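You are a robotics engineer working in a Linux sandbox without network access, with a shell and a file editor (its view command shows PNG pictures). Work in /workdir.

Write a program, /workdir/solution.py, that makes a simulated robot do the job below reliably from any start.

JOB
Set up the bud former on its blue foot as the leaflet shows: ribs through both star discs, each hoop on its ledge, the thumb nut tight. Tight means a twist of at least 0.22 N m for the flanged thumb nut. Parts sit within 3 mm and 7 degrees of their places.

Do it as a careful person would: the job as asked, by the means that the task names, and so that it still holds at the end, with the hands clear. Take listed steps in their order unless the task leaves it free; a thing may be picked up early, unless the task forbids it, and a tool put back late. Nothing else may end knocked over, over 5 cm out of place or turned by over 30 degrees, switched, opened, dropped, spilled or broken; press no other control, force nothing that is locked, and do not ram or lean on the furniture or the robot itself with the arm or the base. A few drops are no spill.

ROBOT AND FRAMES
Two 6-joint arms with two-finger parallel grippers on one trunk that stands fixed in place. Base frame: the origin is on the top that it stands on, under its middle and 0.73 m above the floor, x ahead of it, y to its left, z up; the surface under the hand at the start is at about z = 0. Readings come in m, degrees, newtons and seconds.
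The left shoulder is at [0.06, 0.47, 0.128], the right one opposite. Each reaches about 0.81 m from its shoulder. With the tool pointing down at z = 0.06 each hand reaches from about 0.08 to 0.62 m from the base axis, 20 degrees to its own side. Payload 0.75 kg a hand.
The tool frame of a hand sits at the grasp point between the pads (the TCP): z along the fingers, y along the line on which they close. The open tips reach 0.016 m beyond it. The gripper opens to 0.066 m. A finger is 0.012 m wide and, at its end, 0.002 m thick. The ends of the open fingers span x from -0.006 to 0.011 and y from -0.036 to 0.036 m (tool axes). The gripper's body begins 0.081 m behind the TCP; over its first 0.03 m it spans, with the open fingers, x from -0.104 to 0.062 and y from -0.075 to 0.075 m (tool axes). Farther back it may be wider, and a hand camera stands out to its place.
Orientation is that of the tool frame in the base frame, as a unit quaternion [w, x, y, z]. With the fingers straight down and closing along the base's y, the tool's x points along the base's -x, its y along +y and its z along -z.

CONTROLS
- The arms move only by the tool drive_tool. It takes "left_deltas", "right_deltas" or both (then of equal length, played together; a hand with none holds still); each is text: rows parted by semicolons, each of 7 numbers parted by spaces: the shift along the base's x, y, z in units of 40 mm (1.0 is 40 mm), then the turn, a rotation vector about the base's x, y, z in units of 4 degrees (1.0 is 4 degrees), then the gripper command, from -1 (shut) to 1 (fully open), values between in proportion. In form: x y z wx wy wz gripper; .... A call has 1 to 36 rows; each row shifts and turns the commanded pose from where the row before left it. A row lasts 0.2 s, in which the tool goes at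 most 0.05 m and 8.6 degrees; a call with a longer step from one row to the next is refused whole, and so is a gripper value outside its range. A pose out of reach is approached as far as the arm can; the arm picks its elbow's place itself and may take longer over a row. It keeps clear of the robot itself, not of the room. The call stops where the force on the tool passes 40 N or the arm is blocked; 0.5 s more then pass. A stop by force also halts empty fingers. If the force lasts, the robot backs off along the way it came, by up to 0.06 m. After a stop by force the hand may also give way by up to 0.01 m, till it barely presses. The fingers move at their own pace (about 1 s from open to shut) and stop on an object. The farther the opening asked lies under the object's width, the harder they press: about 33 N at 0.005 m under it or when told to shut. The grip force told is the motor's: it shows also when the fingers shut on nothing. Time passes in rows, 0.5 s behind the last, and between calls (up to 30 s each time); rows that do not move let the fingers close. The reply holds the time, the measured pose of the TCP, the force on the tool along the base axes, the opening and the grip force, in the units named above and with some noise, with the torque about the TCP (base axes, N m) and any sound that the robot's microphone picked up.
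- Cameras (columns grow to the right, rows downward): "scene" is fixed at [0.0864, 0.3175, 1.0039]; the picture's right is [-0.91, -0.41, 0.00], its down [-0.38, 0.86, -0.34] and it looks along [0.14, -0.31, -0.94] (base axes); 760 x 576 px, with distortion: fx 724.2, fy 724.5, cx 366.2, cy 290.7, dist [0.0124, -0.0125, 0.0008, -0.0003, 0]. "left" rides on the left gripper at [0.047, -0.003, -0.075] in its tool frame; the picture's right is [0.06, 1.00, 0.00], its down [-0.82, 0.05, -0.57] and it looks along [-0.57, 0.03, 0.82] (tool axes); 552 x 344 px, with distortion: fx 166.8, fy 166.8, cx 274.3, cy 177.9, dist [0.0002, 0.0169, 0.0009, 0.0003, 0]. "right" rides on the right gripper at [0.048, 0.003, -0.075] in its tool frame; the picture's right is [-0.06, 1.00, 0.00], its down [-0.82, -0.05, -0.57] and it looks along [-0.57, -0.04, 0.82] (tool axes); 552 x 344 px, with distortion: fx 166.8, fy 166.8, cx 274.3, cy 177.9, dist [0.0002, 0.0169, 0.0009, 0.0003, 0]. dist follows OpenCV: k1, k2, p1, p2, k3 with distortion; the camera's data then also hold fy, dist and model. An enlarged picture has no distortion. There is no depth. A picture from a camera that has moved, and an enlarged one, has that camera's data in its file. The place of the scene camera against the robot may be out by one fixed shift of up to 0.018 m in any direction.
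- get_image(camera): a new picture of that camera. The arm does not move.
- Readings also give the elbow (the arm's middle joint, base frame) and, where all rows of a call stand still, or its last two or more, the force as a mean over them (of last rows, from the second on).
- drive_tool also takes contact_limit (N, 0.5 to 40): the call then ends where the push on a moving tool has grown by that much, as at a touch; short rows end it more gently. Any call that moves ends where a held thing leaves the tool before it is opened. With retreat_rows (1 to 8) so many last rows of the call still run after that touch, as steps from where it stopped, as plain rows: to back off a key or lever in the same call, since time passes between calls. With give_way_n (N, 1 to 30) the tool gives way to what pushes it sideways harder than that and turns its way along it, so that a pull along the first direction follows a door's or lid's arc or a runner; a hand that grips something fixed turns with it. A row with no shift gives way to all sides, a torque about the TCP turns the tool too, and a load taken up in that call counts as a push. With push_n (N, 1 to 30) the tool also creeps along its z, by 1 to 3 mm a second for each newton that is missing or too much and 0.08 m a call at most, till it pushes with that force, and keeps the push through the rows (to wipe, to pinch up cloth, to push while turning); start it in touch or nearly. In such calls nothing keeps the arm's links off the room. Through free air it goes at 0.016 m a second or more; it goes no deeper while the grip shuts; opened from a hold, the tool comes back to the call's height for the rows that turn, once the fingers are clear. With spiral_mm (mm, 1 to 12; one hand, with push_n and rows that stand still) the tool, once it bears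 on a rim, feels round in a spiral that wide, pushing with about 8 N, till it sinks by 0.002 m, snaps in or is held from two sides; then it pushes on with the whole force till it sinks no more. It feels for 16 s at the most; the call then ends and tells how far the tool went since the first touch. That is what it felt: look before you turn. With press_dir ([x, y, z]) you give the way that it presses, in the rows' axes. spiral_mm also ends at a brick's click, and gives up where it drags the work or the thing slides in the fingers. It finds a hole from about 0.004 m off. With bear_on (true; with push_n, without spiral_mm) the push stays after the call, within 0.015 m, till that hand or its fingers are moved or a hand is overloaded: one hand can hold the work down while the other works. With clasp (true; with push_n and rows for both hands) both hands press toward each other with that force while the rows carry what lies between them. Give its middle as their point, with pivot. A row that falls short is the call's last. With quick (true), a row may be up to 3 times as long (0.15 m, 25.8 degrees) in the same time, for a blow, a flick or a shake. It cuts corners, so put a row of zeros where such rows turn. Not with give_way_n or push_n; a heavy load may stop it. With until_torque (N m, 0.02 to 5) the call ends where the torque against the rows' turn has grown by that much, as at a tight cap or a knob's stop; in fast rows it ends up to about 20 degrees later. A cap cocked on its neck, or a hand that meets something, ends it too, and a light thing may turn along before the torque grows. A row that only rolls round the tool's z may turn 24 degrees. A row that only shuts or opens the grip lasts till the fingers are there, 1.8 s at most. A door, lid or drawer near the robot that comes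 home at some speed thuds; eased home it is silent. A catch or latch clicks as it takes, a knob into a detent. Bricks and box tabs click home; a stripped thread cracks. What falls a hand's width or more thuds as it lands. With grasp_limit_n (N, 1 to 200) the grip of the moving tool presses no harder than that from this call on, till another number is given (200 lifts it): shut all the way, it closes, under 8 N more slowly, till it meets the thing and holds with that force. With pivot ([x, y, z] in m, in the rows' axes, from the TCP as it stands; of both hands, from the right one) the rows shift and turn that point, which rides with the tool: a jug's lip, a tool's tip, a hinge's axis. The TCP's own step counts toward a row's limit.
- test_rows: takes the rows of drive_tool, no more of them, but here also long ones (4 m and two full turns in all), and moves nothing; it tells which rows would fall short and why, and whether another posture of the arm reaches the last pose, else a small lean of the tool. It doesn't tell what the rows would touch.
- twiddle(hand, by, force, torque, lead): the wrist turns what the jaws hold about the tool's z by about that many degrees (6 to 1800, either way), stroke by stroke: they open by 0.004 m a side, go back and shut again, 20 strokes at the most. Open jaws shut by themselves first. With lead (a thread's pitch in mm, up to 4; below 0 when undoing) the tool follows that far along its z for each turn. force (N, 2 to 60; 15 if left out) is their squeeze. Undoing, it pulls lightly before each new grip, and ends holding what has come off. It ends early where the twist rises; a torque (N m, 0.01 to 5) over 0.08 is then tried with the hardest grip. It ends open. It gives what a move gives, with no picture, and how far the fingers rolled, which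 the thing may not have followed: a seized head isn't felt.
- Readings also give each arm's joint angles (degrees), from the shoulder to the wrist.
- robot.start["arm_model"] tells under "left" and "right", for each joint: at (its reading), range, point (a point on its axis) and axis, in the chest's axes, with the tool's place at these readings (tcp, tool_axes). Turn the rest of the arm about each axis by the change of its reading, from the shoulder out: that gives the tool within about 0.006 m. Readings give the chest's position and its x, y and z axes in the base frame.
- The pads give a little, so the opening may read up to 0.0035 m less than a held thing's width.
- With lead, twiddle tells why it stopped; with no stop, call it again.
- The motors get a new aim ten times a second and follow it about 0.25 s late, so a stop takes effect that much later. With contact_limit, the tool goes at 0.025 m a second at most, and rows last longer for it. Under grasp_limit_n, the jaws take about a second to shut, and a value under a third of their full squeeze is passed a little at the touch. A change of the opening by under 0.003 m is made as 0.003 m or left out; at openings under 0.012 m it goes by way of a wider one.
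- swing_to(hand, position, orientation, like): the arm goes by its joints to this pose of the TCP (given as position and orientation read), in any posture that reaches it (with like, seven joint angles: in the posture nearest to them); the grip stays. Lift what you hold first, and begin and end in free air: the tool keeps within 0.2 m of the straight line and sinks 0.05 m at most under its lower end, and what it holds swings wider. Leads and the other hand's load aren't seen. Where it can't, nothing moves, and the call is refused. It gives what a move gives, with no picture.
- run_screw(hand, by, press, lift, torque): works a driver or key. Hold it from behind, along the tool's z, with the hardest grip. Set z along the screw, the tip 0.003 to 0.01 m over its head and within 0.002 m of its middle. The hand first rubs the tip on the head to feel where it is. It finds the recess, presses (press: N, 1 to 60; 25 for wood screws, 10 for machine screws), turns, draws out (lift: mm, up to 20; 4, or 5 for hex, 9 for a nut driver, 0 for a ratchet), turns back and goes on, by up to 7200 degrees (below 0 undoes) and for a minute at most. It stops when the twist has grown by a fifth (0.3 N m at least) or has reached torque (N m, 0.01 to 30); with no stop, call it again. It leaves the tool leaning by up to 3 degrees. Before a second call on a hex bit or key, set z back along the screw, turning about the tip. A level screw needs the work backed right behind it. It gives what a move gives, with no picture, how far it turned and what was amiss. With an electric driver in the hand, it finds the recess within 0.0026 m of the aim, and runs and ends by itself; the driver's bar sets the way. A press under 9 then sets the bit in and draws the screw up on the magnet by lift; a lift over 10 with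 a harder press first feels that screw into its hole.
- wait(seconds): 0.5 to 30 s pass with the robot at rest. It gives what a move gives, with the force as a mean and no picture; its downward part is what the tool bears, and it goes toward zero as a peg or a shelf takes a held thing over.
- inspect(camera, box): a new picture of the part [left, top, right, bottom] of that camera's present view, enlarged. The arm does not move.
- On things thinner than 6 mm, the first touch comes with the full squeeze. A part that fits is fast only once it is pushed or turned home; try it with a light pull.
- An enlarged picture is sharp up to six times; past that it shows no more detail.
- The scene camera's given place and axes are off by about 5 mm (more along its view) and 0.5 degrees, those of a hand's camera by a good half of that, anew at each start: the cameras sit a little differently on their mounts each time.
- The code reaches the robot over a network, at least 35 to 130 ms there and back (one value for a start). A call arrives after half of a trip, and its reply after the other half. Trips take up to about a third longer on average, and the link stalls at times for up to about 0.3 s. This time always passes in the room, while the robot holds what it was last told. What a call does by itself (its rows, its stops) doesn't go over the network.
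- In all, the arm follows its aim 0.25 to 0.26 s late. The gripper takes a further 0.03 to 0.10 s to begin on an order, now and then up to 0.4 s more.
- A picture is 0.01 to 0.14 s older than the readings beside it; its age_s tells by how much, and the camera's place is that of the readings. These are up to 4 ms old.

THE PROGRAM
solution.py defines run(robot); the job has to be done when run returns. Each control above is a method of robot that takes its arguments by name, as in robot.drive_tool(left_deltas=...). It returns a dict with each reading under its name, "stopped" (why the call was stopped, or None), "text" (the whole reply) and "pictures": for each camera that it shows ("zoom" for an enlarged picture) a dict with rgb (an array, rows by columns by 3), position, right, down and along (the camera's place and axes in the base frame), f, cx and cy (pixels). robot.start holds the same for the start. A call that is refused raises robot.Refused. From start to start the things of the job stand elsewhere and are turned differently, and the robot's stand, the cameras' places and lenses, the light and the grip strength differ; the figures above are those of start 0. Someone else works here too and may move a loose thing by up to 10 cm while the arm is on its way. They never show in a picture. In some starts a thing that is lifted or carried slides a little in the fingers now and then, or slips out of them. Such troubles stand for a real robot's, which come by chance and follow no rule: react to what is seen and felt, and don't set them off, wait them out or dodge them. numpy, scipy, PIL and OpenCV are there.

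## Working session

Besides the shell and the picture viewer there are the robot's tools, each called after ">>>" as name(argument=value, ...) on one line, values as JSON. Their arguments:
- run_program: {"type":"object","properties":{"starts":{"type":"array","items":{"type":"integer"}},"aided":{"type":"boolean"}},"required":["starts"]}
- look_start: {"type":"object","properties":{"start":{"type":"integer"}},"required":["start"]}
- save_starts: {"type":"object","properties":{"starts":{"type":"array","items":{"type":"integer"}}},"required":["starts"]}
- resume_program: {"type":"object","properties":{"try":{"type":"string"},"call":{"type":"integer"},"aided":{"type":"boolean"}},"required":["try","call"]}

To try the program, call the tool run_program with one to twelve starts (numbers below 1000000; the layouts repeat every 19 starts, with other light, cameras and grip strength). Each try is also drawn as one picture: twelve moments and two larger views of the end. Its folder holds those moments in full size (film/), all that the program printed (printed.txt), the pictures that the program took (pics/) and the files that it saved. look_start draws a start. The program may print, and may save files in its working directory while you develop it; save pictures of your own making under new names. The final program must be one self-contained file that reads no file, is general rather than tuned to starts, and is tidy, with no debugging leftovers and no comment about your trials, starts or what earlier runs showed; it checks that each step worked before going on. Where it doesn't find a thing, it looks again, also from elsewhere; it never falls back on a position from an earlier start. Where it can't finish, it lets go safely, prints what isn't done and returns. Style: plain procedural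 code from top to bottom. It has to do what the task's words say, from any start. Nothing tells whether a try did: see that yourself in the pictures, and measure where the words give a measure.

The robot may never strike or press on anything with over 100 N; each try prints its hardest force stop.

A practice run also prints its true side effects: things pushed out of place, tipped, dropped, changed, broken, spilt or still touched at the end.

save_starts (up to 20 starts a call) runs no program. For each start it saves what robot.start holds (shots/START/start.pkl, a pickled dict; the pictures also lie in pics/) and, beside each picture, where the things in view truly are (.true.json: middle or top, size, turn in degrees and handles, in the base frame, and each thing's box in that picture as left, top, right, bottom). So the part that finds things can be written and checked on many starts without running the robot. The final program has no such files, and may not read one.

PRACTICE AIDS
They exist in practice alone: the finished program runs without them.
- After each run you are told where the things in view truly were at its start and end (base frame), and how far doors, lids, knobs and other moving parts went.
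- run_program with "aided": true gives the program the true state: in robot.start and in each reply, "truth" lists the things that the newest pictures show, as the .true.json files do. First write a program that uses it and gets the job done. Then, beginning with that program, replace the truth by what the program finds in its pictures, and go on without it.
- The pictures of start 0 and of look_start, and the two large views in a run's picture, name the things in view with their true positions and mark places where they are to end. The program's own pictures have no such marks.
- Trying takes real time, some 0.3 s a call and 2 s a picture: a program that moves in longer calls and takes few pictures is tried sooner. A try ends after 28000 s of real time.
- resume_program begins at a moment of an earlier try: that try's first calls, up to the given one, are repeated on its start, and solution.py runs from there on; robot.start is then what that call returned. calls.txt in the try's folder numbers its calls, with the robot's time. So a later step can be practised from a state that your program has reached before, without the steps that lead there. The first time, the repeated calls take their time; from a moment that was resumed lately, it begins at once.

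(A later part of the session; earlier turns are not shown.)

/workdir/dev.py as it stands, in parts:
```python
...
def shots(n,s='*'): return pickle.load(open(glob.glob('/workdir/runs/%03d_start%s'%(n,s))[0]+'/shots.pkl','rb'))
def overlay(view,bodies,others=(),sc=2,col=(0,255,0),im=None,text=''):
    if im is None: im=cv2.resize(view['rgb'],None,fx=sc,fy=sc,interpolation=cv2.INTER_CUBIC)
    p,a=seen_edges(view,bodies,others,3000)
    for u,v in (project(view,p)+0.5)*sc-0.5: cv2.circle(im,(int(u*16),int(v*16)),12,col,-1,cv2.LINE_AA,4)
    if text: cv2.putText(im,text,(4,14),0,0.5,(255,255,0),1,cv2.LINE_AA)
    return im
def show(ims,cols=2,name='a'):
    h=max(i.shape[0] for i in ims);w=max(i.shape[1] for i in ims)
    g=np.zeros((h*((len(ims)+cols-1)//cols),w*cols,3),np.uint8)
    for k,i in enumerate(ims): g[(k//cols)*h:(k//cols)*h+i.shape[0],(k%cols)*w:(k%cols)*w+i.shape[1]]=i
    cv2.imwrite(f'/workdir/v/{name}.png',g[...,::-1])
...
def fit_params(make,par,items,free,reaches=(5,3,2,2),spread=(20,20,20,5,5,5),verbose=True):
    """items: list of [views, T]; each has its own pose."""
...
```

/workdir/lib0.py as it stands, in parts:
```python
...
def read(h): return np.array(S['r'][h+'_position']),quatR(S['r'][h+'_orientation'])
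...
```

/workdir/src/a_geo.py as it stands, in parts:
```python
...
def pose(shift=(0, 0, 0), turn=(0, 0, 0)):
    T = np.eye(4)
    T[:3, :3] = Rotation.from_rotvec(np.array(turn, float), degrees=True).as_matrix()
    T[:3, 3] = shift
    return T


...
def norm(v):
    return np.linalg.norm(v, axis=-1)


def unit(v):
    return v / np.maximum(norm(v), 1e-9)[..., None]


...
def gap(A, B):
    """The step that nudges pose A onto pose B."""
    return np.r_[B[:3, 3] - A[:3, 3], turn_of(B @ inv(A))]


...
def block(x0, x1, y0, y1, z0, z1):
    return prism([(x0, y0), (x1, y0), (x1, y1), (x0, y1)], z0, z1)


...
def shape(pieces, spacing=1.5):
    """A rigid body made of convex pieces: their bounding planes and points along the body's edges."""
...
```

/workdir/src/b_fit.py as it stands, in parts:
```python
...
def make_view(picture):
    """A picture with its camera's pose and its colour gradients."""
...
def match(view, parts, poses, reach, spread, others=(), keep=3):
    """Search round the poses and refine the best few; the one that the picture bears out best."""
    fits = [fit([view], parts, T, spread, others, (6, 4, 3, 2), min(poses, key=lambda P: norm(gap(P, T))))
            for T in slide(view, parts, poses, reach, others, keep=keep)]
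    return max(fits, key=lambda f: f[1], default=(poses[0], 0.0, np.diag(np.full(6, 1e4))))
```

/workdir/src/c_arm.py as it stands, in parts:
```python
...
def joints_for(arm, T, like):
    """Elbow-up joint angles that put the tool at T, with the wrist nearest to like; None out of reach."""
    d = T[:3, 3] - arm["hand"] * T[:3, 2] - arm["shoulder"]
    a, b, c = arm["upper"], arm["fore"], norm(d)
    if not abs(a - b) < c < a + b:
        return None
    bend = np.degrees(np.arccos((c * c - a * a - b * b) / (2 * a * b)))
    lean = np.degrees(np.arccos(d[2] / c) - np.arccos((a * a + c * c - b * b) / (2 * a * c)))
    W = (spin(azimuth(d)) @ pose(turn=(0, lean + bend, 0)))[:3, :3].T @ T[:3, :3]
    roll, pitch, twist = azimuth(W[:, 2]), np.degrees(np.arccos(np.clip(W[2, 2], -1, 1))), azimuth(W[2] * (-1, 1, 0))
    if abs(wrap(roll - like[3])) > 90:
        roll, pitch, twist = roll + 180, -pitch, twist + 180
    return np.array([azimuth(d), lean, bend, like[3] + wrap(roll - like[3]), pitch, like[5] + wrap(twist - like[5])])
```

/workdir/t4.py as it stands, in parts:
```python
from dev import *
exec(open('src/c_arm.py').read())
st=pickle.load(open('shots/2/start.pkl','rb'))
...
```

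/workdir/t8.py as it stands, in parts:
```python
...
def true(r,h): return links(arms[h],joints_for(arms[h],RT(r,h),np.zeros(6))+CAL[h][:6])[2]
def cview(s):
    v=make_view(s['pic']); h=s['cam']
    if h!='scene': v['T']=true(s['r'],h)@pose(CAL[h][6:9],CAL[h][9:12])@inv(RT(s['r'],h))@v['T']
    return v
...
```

View /workdir/v/a.png

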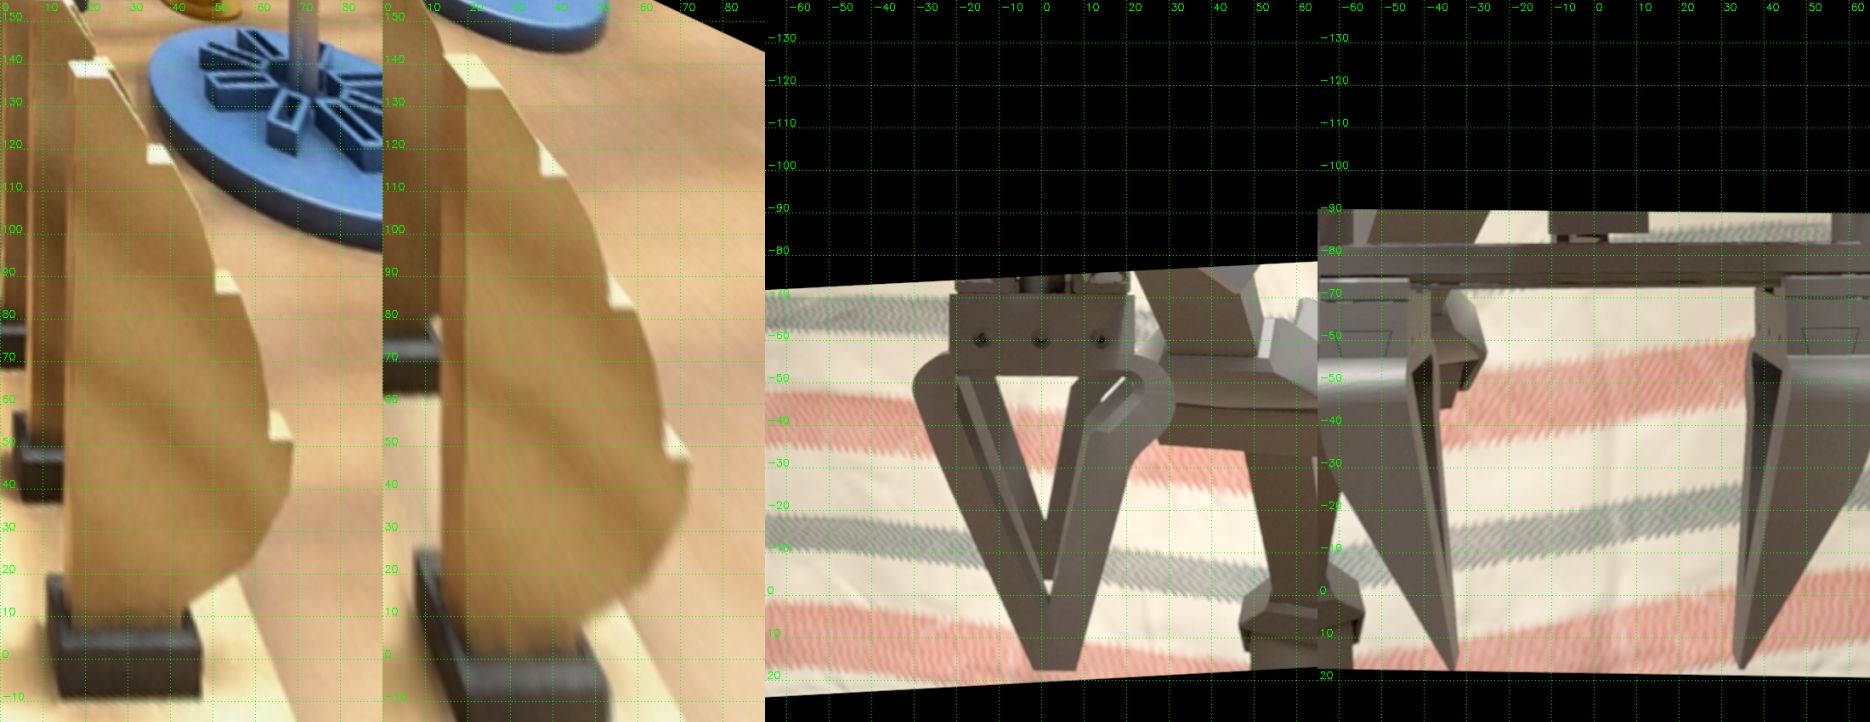

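```bash
cd /workdir; python3 - <<'EOF'
s=open('src/c_arm.py').read()
s=s.replace('''with the wrist nearest to like; None out of reach."""''','''with the wrist nearest to like; stretched when out of reach."""''')
s=s.replace('''    a, b, c = arm["upper"], arm["fore"], norm(d)
    if not abs(a - b) < c < a + b:
        return None
''','''    a, b = arm["upper"], arm["fore"]
    c = np.clip(norm(d), 50, a + b - 1e-3)
''').replace("np.arccos(d[2] / c)","np.arccos(unit(d)[2])")
open('src/c_arm.py','w').write(s)
EOF
python3 t9.py
```

```text
[66.10000000000001, 66.10000000000001, 9.1, 9.1, 9.1, 66.10000000000001, 66.10000000000001, 66.10000000000001, 66.10000000000001, 66.10000000000001, 66.10000000000001]
0.48709830698316603 {'zt': 17.41, 'x0': -1.67, 'x1': 8.53, 'tt': 1.7, 'xb0': -18.54, 'xb1': 16.94, 'xo0': -18.67, 'xo1': 17.75, 'yi': 4.84, 'yo': 21.77, 'dw': -0.13} [ 1.17  1.59 -0.02  0.75  0.62 -1.94  0.48 -1.52  1.67]
```

View /workdir/v/a.png

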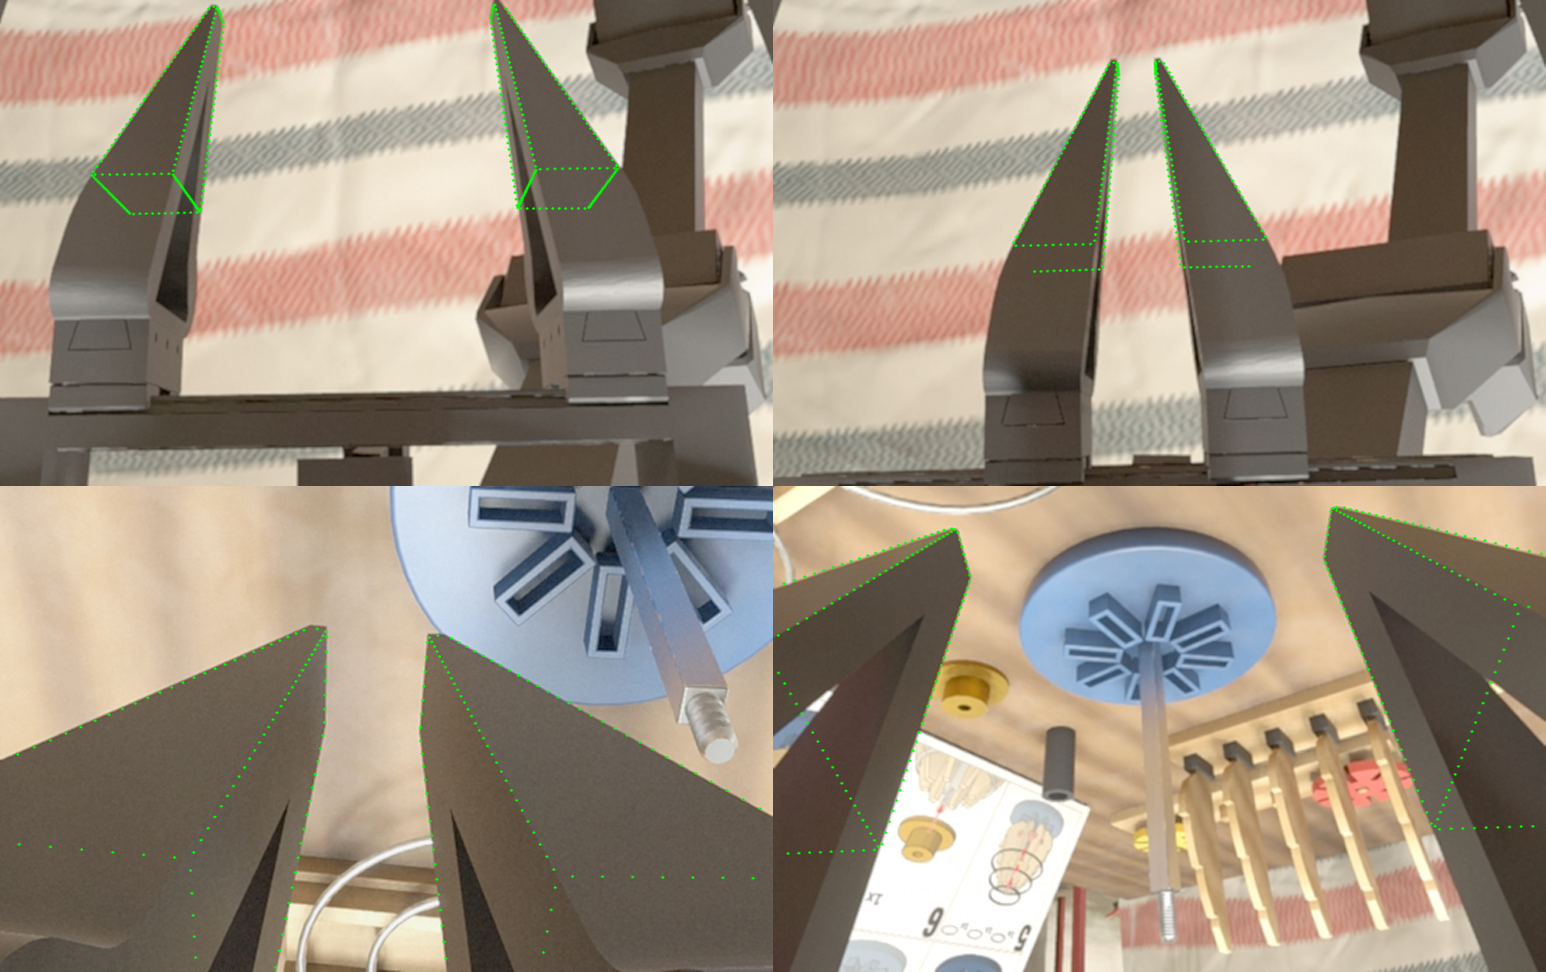

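```bash
cd /workdir; cat > t10.py <<'EOF'
from t8 import *
import json
from PIL import Image
I=np.eye(4)
def slab(pts): return np.array([[r,y,z] for y in(-3,3) for r,z in pts],float)
def ribp(p):
    g=lambda k:(p['r'+k],p['z'+k])
    return [slab([(20,0),(46,0),(46,p['za']),(20,p['za'])]),
      slab([(20,p['za']),(46,p['za']),g('b'),g('c'),(72,p['zd']),(72,p['z1']),(20,p['z1'])]),
      slab([(20,p['z1']),(p['r1'],p['z1']),(p['r1'],p['ze']),g('f'),(p['R2'],p['z2']),(20,p['z2'])]),
      slab([(20,p['z2']),(p['r2'],p['z2']),(p['r2'],p['zg']),g('h'),(p['R3'],p['z3']),(20,p['z3'])]),
      slab([(20,p['z3']),(p['r3'],p['z3']),(p['r3'],p['zi']),(p['rt'],140),(20,140)])]
def make(p):
    one=ribp(p)+[block(p['s0'],p['s1'],-p['sw'],p['sw'],0,p['sh'])]
    return [x+[0,36*k,0] for k in range(8) for x in one]+[block(p['b0'],p['b1'],-p['be'],252+p['be'],-12,0)]
par=dict(za=15,rb=62,zb=25,rc=71,zc=42,zd=50,z1=54.5,r1=66.5,ze=60,rf=64,zf=78,R2=60,z2=89.5,r2=54,zg=94,rh=49.5,zh=109,R3=44,z3=119.5,r3=38,zi=123.5,rt=28.5,s0=16.7,s1=49.3,sw=6.3,sh=13,b0=3,b1=63,be=22)
S=shots(5); T0=pose((129,134,12),(0,0,-91.6))@pose((-46,0,0))
body=shape(make(par),2.5); items=[]
vs=[cview(S[k]) for k in (6,7,8,15)]
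j=json.load(open('runs/002_start2/pics/009_zoom.json')); j['rgb']=np.array(Image.open('runs/002_start2/pics/009_zoom.png').convert('RGB')); v=make_view(j); v['T'][:3,3]+=(12,12,0); vs.append(v)
fing=lambda w:shape([np.array([[x,(w/2+y)*s,z] for x,y,z in [(-2.6,0,16),(7.6,0,16),(-2.6,1.7,16),(7.6,1.7,16),(-31,7,-48),(31,7,-48),(-31,30,-48),(31,30,-48)]]) for s in(1,-1)])
for v,k in zip(vs,(6,7,8,15)): v['fingers']=[(fing(64),true(S[k]['r'],S[k]['cam']))]
for v in vs:
    T,sh,C=match(v,[(body,I)],[T0],25,(8,8,8,1,1,1)); print(gap(T0,T),sh); items.append([[v],T])
par=fit_params(make,par,items,list(par),reaches=(6,4,3,2,2),verbose=False,spread=(8,8,8,1,1,1)); print({k:round(float(v),2) for k,v in par.items()})
body=shape(make(par),2.5)
for vv,T in items: print(gap(T0,T),fit(vv,[(body,I)],T,(1,1,1,1,1,1))[1])
show([overlay(items[i][0][0],[(body,items[i][1])],items[i][0][0].get('fingers',()),sc=1.5 if i<4 else 0.9) for i in (0,1,3,4)])
EOF
python3 t10.py
```

```text
[ 1.56  3.19 -3.59  0.54  0.2   0.32] 0.6811111111111111
[-3.13  4.34 -1.4   0.43  0.22  0.05] 0.7177777777777777
[ 0.17  3.81 -2.79  0.45 -0.38 -0.14] 0.6600306278713629
[-2.79 -0.65  0.6  -0.18  0.14  0.53] 0.7466666666666667
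[ 1.41  2.8  -0.25  0.42 -0.12 -0.33] 0.6886912325285895
{'za': 14.85, 'rb': 62.17, 'zb': 26.76, 'rc': 70.85, 'zc': 42.18, 'zd': 54.98, 'z1': 55.24, 'r1': 66.11, 'ze': 62.55, 'rf': 63.55, 'zf': 76.33, 'R2': 59.03, 'z2': 89.33, 'r2': 53.11, 'zg': 95.6, 'rh': 49.09, 'zh': 108.6, 'R3': 43.07, 'z3': 119.75, 'r3': 37.11, 'zi': 125.64, 'rt': 27.91, 's0': 16.52, 's1': 49.39, 'sw': 5.28, 'sh': 13.12, 'b0': -2.84, 'b1': 58.8, 'be': 20.02}
[-1.13  4.15 -1.8   0.47 -0.25  0.3 ] 0.7733333333333333
[-3.73  4.88 -1.06  0.61  0.47 -0.03] 0.7744444444444445
[-2.56  3.74 -0.54  0.46 -0.14 -0.08] 0.8998459167950693
[-2.84 -0.47  1.01 -0.07  0.21  0.42] 0.8266666666666667
[-0.01  2.6   3.15  0.39  0.05 -0.32] 0.9493506493506494
```

View /workdir/v/a.png

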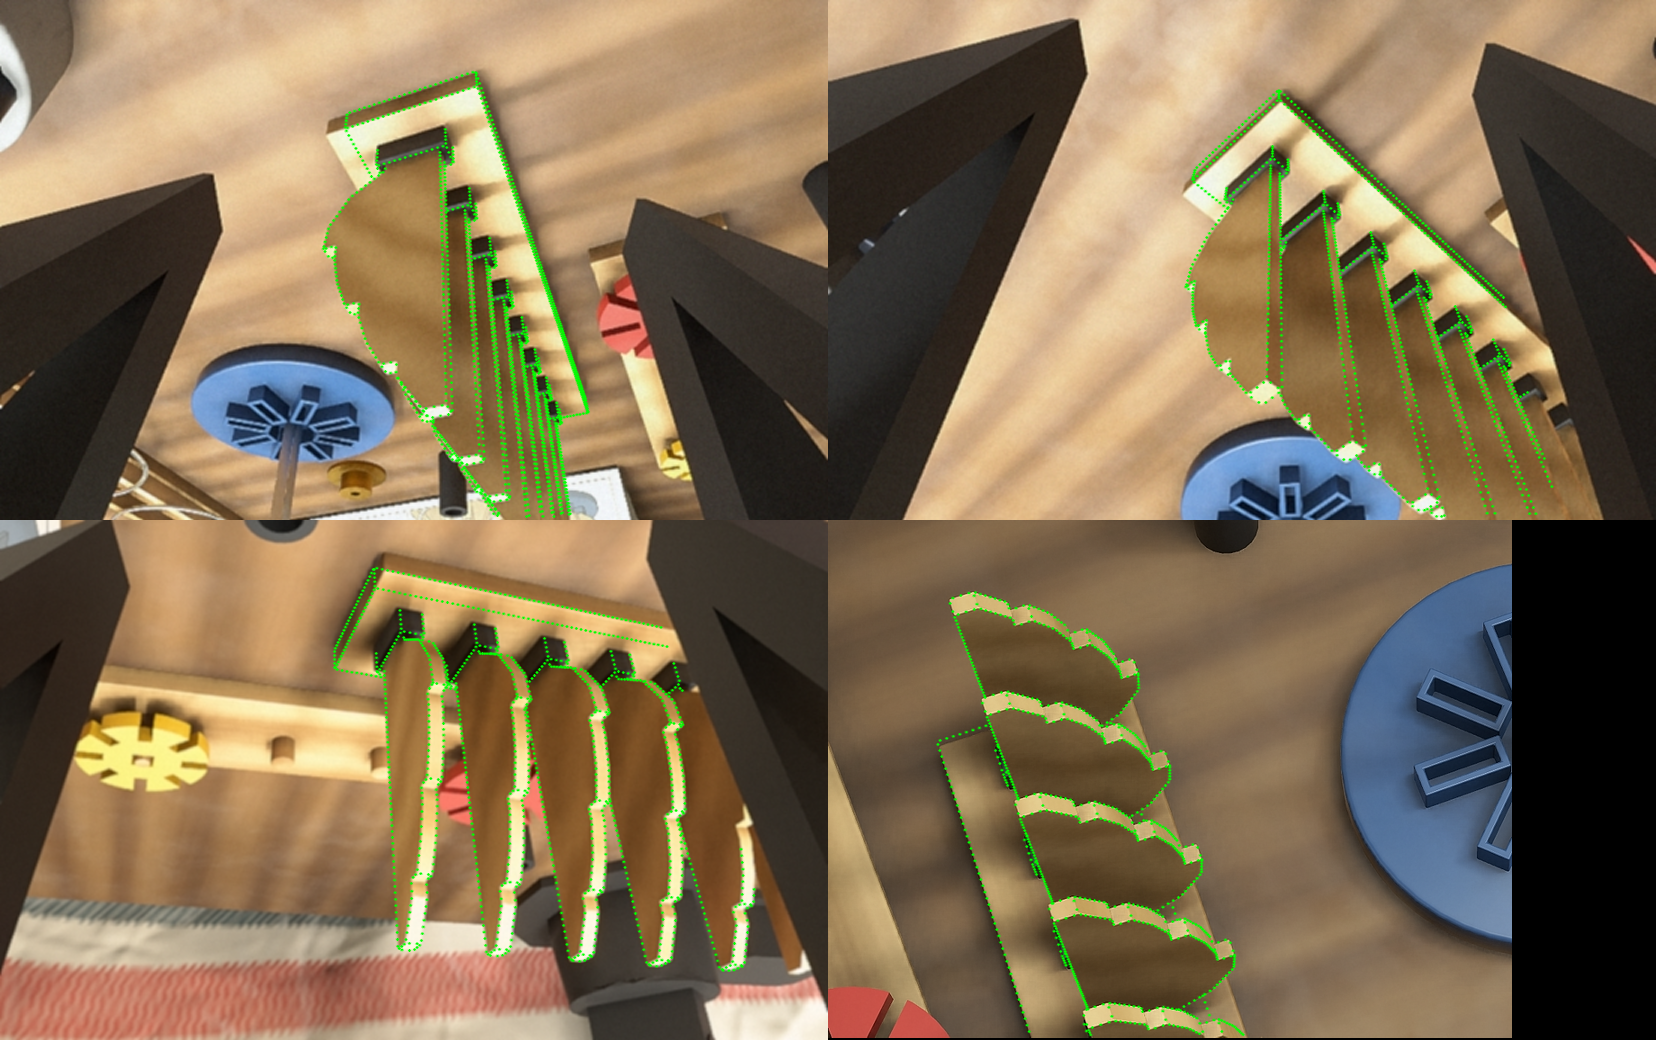

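```bash
cd /workdir && ls && wc -l src/*.py lib0.py dev.py && cat src/a_geo.py
```

```text
dev.py
exp.py
lib0.py
mont.py
pics
runs
shots
sm.py
solution.py
src
start0
t1.py
t10.py
t2.py
t3.py
t4.py
t5.py
t6.py
t7.py
t8.py
t9.py
v
  131 src/a_geo.py
  157 src/b_fit.py
   33 src/c_arm.py
   61 lib0.py
   47 dev.py
  429 total
import cv2
import numpy as np
from scipy.spatial import ConvexHull
from scipy.spatial.transform import Rotation

# Lengths are in millimetres and angles in degrees. A pose is a 4 x 4 matrix.

X, Y, Z = np.eye(3)


# ---------------------------------------------------------------- poses

def pose(shift=(0, 0, 0), turn=(0, 0, 0)):
    T = np.eye(4)
    T[:3, :3] = Rotation.from_rotvec(np.array(turn, float), degrees=True).as_matrix()
    T[:3, 3] = shift
    return T


def spin(angle):
    return pose(turn=(0, 0, angle))


def inv(T):
    return np.linalg.inv(T)


def apply(T, points):
    return np.asarray(points, float) @ T[:3, :3].T + T[:3, 3]


def turn_of(T):
    return Rotation.from_matrix(T[:3, :3]).as_rotvec(degrees=True)


def norm(v):
    return np.linalg.norm(v, axis=-1)


def unit(v):
    return v / np.maximum(norm(v), 1e-9)[..., None]


def azimuth(v):
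    return np.degrees(np.arctan2(v[1], v[0]))


def heading(angle):
    return np.array([np.cos(np.radians(angle)), np.sin(np.radians(angle)), 0.0])


def wrap(angle, period=360):
    return (angle + period / 2) % period - period / 2


def tilt_of(T):
    return np.degrees(np.arccos(np.clip(T[2, 2], -1, 1)))


def nudged(T, step):
    """T shifted by step[:3] and turned about its own origin by step[3:], in the outer frame's axes."""
    N = pose(turn=step[3:]) @ T
    N[:3, 3] = T[:3, 3] + step[:3]
    return N


def gap(A, B):
    """The step that nudges pose A onto pose B."""
    return np.r_[B[:3, 3] - A[:3, 3], turn_of(B @ inv(A))]


# ---------------------------------------------------------------- shapes

def prism(outline, z0, z1):
    return np.array([[x, y, z] for z in (z0, z1) for x, y in outline], float)


def block(x0, x1, y0, y1, z0, z1):
    return prism([(x0, y0), (x1, y0), (x1, y1), (x0, y1)], z0, z1)


def circle(radius, sides=48, start=0):
    return [radius * heading(start + 360 * k / sides)[:2] for k in range(sides)]


def tube(inner, outer, z0, z1, sides=24):
    a, b = circle(inner, sides), circle(outer, sides)
    return [prism([a[k - 1], b[k - 1], b[k], a[k]], z0, z1) for k in range(sides)]


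def around(pieces, count):
    return [apply(spin(360 * k / count), p) for k in range(count) for p in pieces]


def shape(pieces, spacing=1.5):
    """A rigid body made of convex pieces: their bounding planes and points along the body's edges."""
    planes, rows, first = [], [], 0
    for index, corners in enumerate(pieces):
        hull = ConvexHull(corners)
        planes.append(hull.equations[np.unique(hull.equations.round(4) + 0.0, axis=0, return_index=True)[1]])
        for face, neighbours in enumerate(hull.neighbors):
            for k, other in enumerate(neighbours):
                n1, n2 = hull.equations[face, :3], hull.equations[other, :3]
                if other > face and n1 @ n2 < 0.9995:
                    i, j = np.delete(hull.simplices[face], k)
                    count = max(1, round(norm(corners[j] - corners[i]) / spacing))
                    rows += [[index, first + i, first + j, (m + 0.5) / count, *n1, *n2] for m in range(count)]
        first += len(corners)
    rows, corners = np.array(rows), np.vstack(pieces)
    a, b = corners[rows[:, 1].astype(int)], corners[rows[:, 2].astype(int)]
    points = a + (b - a) * rows[:, 3:4]
    free = np.ones(len(rows), bool)
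    for index, p in enumerate(planes):
        free &= ((points @ p[:, :3].T + p[:, 3]).max(1) > 0.02) | (rows[:, 0] == index)
    return dict(planes=planes, points=points[free], along=unit(b - a)[free], n1=rows[free, 4:7], n2=rows[free, 7:10],
                corners=corners, rows=rows[free])


def hidden(points, eye, bodies):
    """Which points one of the (shape, pose) bodies hides from the eye."""
    out = np.zeros(len(points), bool)
    for body, T in bodies:
        e, p = apply(inv(T), eye), apply(inv(T), points)
        for planes in body["planes"]:
            near = planes[:, :3] @ e + planes[:, 3] + 0.1
            far = p @ planes[:, :3].T + planes[:, 3] + 0.1
            cross = near / np.where(np.abs(near - far) < 1e-9, 1e-9, near - far)
            enter = np.where(near > 0, np.where(far < 0, cross, 2), 0).max(1)
            leave = np.where((near <= 0) & (far > 0), cross, 1).min(1)
            out |= enter < leave
    return out
```

```bash
cd /workdir && cat src/b_fit.py && cat src/c_arm.py
```

```text
# ---------------------------------------------------------------- fitting shapes to pictures

def make_view(picture):
    """A picture with its camera's pose and its colour gradients."""
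    T = np.eye(4)
    axes = np.stack([picture["right"], picture["down"], picture["along"]], 1)
    T[:3, :3] = Rotation.from_matrix(axes).as_matrix()
    T[:3, 3] = np.array(picture["position"]) * 1000
    rgb = np.ascontiguousarray(picture["rgb"])
    soft = cv2.GaussianBlur(np.sqrt(rgb.astype(np.float32) + 8) * 16, (0, 0), 0.9)
    slopes = np.dstack([cv2.Sobel(soft, -1, 1, 0, scale=0.125), cv2.Sobel(soft, -1, 0, 1, scale=0.125)])
    return dict(T=T, rgb=rgb, slopes=slopes, f=np.array([picture["f"], picture.get("fy", picture["f"])]),
                centre=np.array([picture["cx"], picture["cy"]]), dist=picture.get("dist"))


def project(view, points):
    p = apply(inv(view["T"]), points)
    xy = p[..., :2] / np.maximum(p[..., 2:], 1e-3)
    if view["dist"] is not None:
        k1, k2, p1, p2, _ = view["dist"]
        xy = np.clip(xy, -3, 3)
        x, y, r2 = xy[..., 0], xy[..., 1], (xy ** 2).sum(-1)
        s = 1 + k1 * r2 + k2 * r2 ** 2
        xy = np.stack([x * s + 2 * p1 * x * y + p2 * (r2 + 2 * x * x), y * s + p1 * (r2 + 2 * y * y) + 2 * p2 * x * y], -1)
    return xy * view["f"] + view["centre"]


def in_frame(view, uv, margin=3):
    size = np.array(view["rgb"].shape[1::-1])
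    return ((uv >= margin) & (uv < size - margin)).all(-1)


def sample(image, uv):
    uv = uv.astype(np.float32)
    return cv2.remap(image, uv[..., 0], uv[..., 1], cv2.INTER_LINEAR, borderMode=cv2.BORDER_CONSTANT)


def edge_strength(view, uv, normal):
    """How sharply the colour changes along the normals, less a share of its change across them."""
    gx, gy = sample(view["slopes"][..., :3], uv), sample(view["slopes"][..., 3:], uv)
    nx, ny = normal[..., :1], normal[..., 1:]
    return np.maximum(norm(gx * nx + gy * ny) - 0.7 * norm(gx * ny - gy * nx), 0)


def seen_edges(view, bodies, others=(), most=900):
    """Points and directions along those edges of the (shape, pose) bodies that the view should show."""
    eye, points, along = view["T"][:3, 3], [], []
    for body, T in bodies:
        ray = unit(apply(inv(T), eye) - body["points"])
        f1, f2 = (ray * body["n1"]).sum(1) > 0, (ray * body["n2"]).sum(1) > 0
        sharp = (body["n1"] * body["n2"]).sum(1) < 0.7
        keep = ((f1 != f2) | (sharp & f1)) & (np.abs((ray * body["along"]).sum(1)) < 0.97)
        points.append(apply(T, body["points"][keep]))
        along.append(body["along"][keep] @ T[:3, :3].T)
    points, along = np.vstack(points), np.vstack(along)
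    keep = np.flatnonzero(in_frame(view, project(view, points)))
    keep = np.random.default_rng(0).permutation(keep)[:2 * most]
    keep = keep[~hidden(points[keep], eye, [*bodies, *others])][:most]
    return points[keep], along[keep]


def edge_normals(view, points, along):
    uv = project(view, points)
    d = unit(project(view, points + 0.2 * along) - uv)
    return uv, np.stack([-d[..., 1], d[..., 0]], -1)


def edge_offsets(view, uv, normal, reach):
    """For each point, how many pixels along its normal the likeliest edge lies, and how plain it is."""
    steps = np.arange(-np.ceil(reach) - 1, np.ceil(reach) + 1.1, 0.5)
    s = edge_strength(view, uv[:, None] + normal[:, None] * steps[:, None], normal[:, None])
    left, mid, right = s[:, :-2], s[:, 1:-1], s[:, 2:]
    plain = mid / (mid + 3.0) * ((mid >= left) & (mid > right) & (mid > 0.8))
    best = (plain * np.exp(-0.5 * (steps[1:-1] / (0.7 * reach)) ** 2)).argmax(1)
    k = np.arange(len(uv)), best
    fine = 0.25 * (right[k] - left[k]) / np.maximum(2 * mid[k] - left[k] - right[k], 1e-6)
    return steps[1:-1][best] + np.clip(fine, -0.25, 0.25), plain[k]


def fit(views, parts, T, spread, others=(), reaches=(8, 5, 3, 2), prior=None):
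    """Refine the pose T of a group of (shape, pose within the group) parts on the edges in the views.

    spread is the doubt about the prior pose, as six numbers or as a covariance. Returns the pose, the share of
    the expected edges that the pictures bear out, and the covariance that is left.
    """
    prior = T if prior is None else prior
    spread = np.array(spread, float)
    trust = np.diag(spread ** -2.0) if spread.ndim == 1 else np.linalg.inv(spread)
    info, share = trust, 0.0
    for stage, reach in enumerate(reaches):
        if stage in (0, 2):
            edges = [seen_edges(v, [(b, T @ P) for b, P in parts], [*others, *v.get("fingers", ())]) for v in views]
            edges = [(v, apply(inv(T), p), a @ T[:3, :3]) for v, (p, a) in zip(views, edges) if len(p) >= 8]
        if not edges:
            break
        for _ in range(3):
            rows, offsets, plains = [], [], []
            for view, local, along in edges:
                points = apply(T, local)
                uv, normal = edge_normals(view, points, along @ T[:3, :3].T)
                offset, plain = edge_offsets(view, uv, normal, reach)
                slope = np.stack([((project(view, points + 0.05 * e) - uv) * normal).sum(1) * 20 for e in (X, Y, Z)], 1)
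                rows.append(np.hstack([slope, np.radians(np.cross(points - T[:3, 3], slope))]))
                offsets.append(offset)
                plains.append(plain)
            J, offset, plain = np.vstack(rows), np.concatenate(offsets), np.concatenate(plains)
            step = np.zeros(6)
            for _ in range(4):
                miss = offset - J @ step
                weight = plain / (1 + (miss / (0.35 * reach)) ** 2) ** 2 * min(1, 150 / len(plain))
                info = trust + J.T @ (J * weight[:, None])
                step = np.linalg.solve(info, J.T @ (weight * offset) + trust @ gap(T, prior))
            T = nudged(T, step)
            share = np.mean((plain > 0.25) & (np.abs(miss) < 1.2))
    return T, share, np.linalg.inv(info)


def edge_maps(view, blur):
    """Edge strength for each of eight directions, spread over a few pixels."""
    if ("maps", blur) not in view:
        gx, gy, maps = view["slopes"][..., :3], view["slopes"][..., 3:], []
        for k in range(8):
            nx, ny = heading(22.5 * k)[:2].astype(np.float32)
            s = np.maximum(norm(gx * nx + gy * ny) - 1.5 * norm(gx * ny - gy * nx), 0)
            s = cv2.GaussianBlur(s / (s + 5), (0, 0), blur)
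            maps.append(s - cv2.GaussianBlur(s, (0, 0), 4 * blur))
        view["maps", blur] = np.array(maps)
    return view["maps", blur]


def slide(view, parts, poses, reach, others=(), blur=1.5, keep=3):
    """Slide the parts' outline over the picture by up to reach pixels, for each pose; the best few results."""
    maps, reach, found = edge_maps(view, blur), int(reach), []
    padded = np.pad(maps, ((0, 0), (reach, reach), (reach, reach)))
    for T in poses:
        points, along = seen_edges(view, [(b, T @ P) for b, P in parts], [*others, *view.get("fingers", ())], 300)
        if len(points) < 8:
            continue
        uv, normal = edge_normals(view, points, along)
        kinds = np.round(np.degrees(np.arctan2(normal[:, 1], normal[:, 0])) / 22.5).astype(int) % 8
        score = sum(padded[k, v:v + 2 * reach + 1, u:u + 2 * reach + 1] for k, (u, v) in zip(kinds, uv.round().astype(int)))
        score = score / len(points)
        depth = np.median(apply(inv(view["T"]), points)[:, 2])
        peaks = np.argwhere(score == cv2.dilate(score, np.ones((7, 7), np.uint8)))
        for v, u in peaks[np.argsort(-score[tuple(peaks.T)])[:keep]]:
            shift = view["T"][:3, :2] @ ((np.array([u, v]) - reach) / view["f"] * depth)
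            found.append((score[v, u], pose(shift) @ T))
    return [T for _, T in sorted(found, key=lambda f: -f[0])[:keep]]


def match(view, parts, poses, reach, spread, others=(), keep=3):
    """Search round the poses and refine the best few; the one that the picture bears out best."""
    fits = [fit([view], parts, T, spread, others, (6, 4, 3, 2), min(poses, key=lambda P: norm(gap(P, T))))
            for T in slide(view, parts, poses, reach, others, keep=keep)]
    return max(fits, key=lambda f: f[1], default=(poses[0], 0.0, np.diag(np.full(6, 1e4))))


# ---------------------------------------------------------------- the arms' geometry

def make_arm(model, chest):
    """The shoulder's place and the link lengths of an arm with a waist, two links and a three-axis wrist."""
    point, tcp = np.array(model["point"]) * 1000, np.array(model["tcp"]) * 1000
    return dict(shoulder=point[1] + np.array(chest) * 1000, upper=norm(point[3] - point[1]),
                fore=norm(point[5] - point[3]), hand=norm(tcp - point[5]))


def links(arm, q):
    """Poses of the upper arm at the elbow, of the forearm at the wrist, and of the tool.

    q holds the waist's azimuth, the upper arm's lean, the elbow's bend, and the wrist's roll, pitch and twist.
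    """
    elbow = pose(arm["shoulder"], (0, 0, q[0])) @ pose(turn=(0, q[1], 0)) @ pose((0, 0, arm["upper"]))
    wrist = elbow @ pose(turn=(0, q[2], 0)) @ pose((0, 0, arm["fore"]), (0, 0, q[3]))
    return elbow, wrist, wrist @ pose(turn=(0, q[4], 0)) @ pose((0, 0, arm["hand"]), (0, 0, q[5]))


def joints_for(arm, T, like):
    """Elbow-up joint angles that put the tool at T, with the wrist nearest to like; stretched when out of reach."""
    d = T[:3, 3] - arm["hand"] * T[:3, 2] - arm["shoulder"]
    a, b = arm["upper"], arm["fore"]
    c = np.clip(norm(d), 50, a + b - 1e-3)
    bend = np.degrees(np.arccos((c * c - a * a - b * b) / (2 * a * b)))
    lean = np.degrees(np.arccos(unit(d)[2]) - np.arccos((a * a + c * c - b * b) / (2 * a * c)))
    W = (spin(azimuth(d)) @ pose(turn=(0, lean + bend, 0)))[:3, :3].T @ T[:3, :3]
    roll, pitch, twist = azimuth(W[:, 2]), np.degrees(np.arccos(np.clip(W[2, 2], -1, 1))), azimuth(W[2] * (-1, 1, 0))
    if abs(wrap(roll - like[3])) > 90:
        roll, pitch, twist = roll + 180, -pitch, twist + 180
    return np.array([azimuth(d), lean, bend, like[3] + wrap(roll - like[3]), pitch, like[5] + wrap(twist - like[5])])
```

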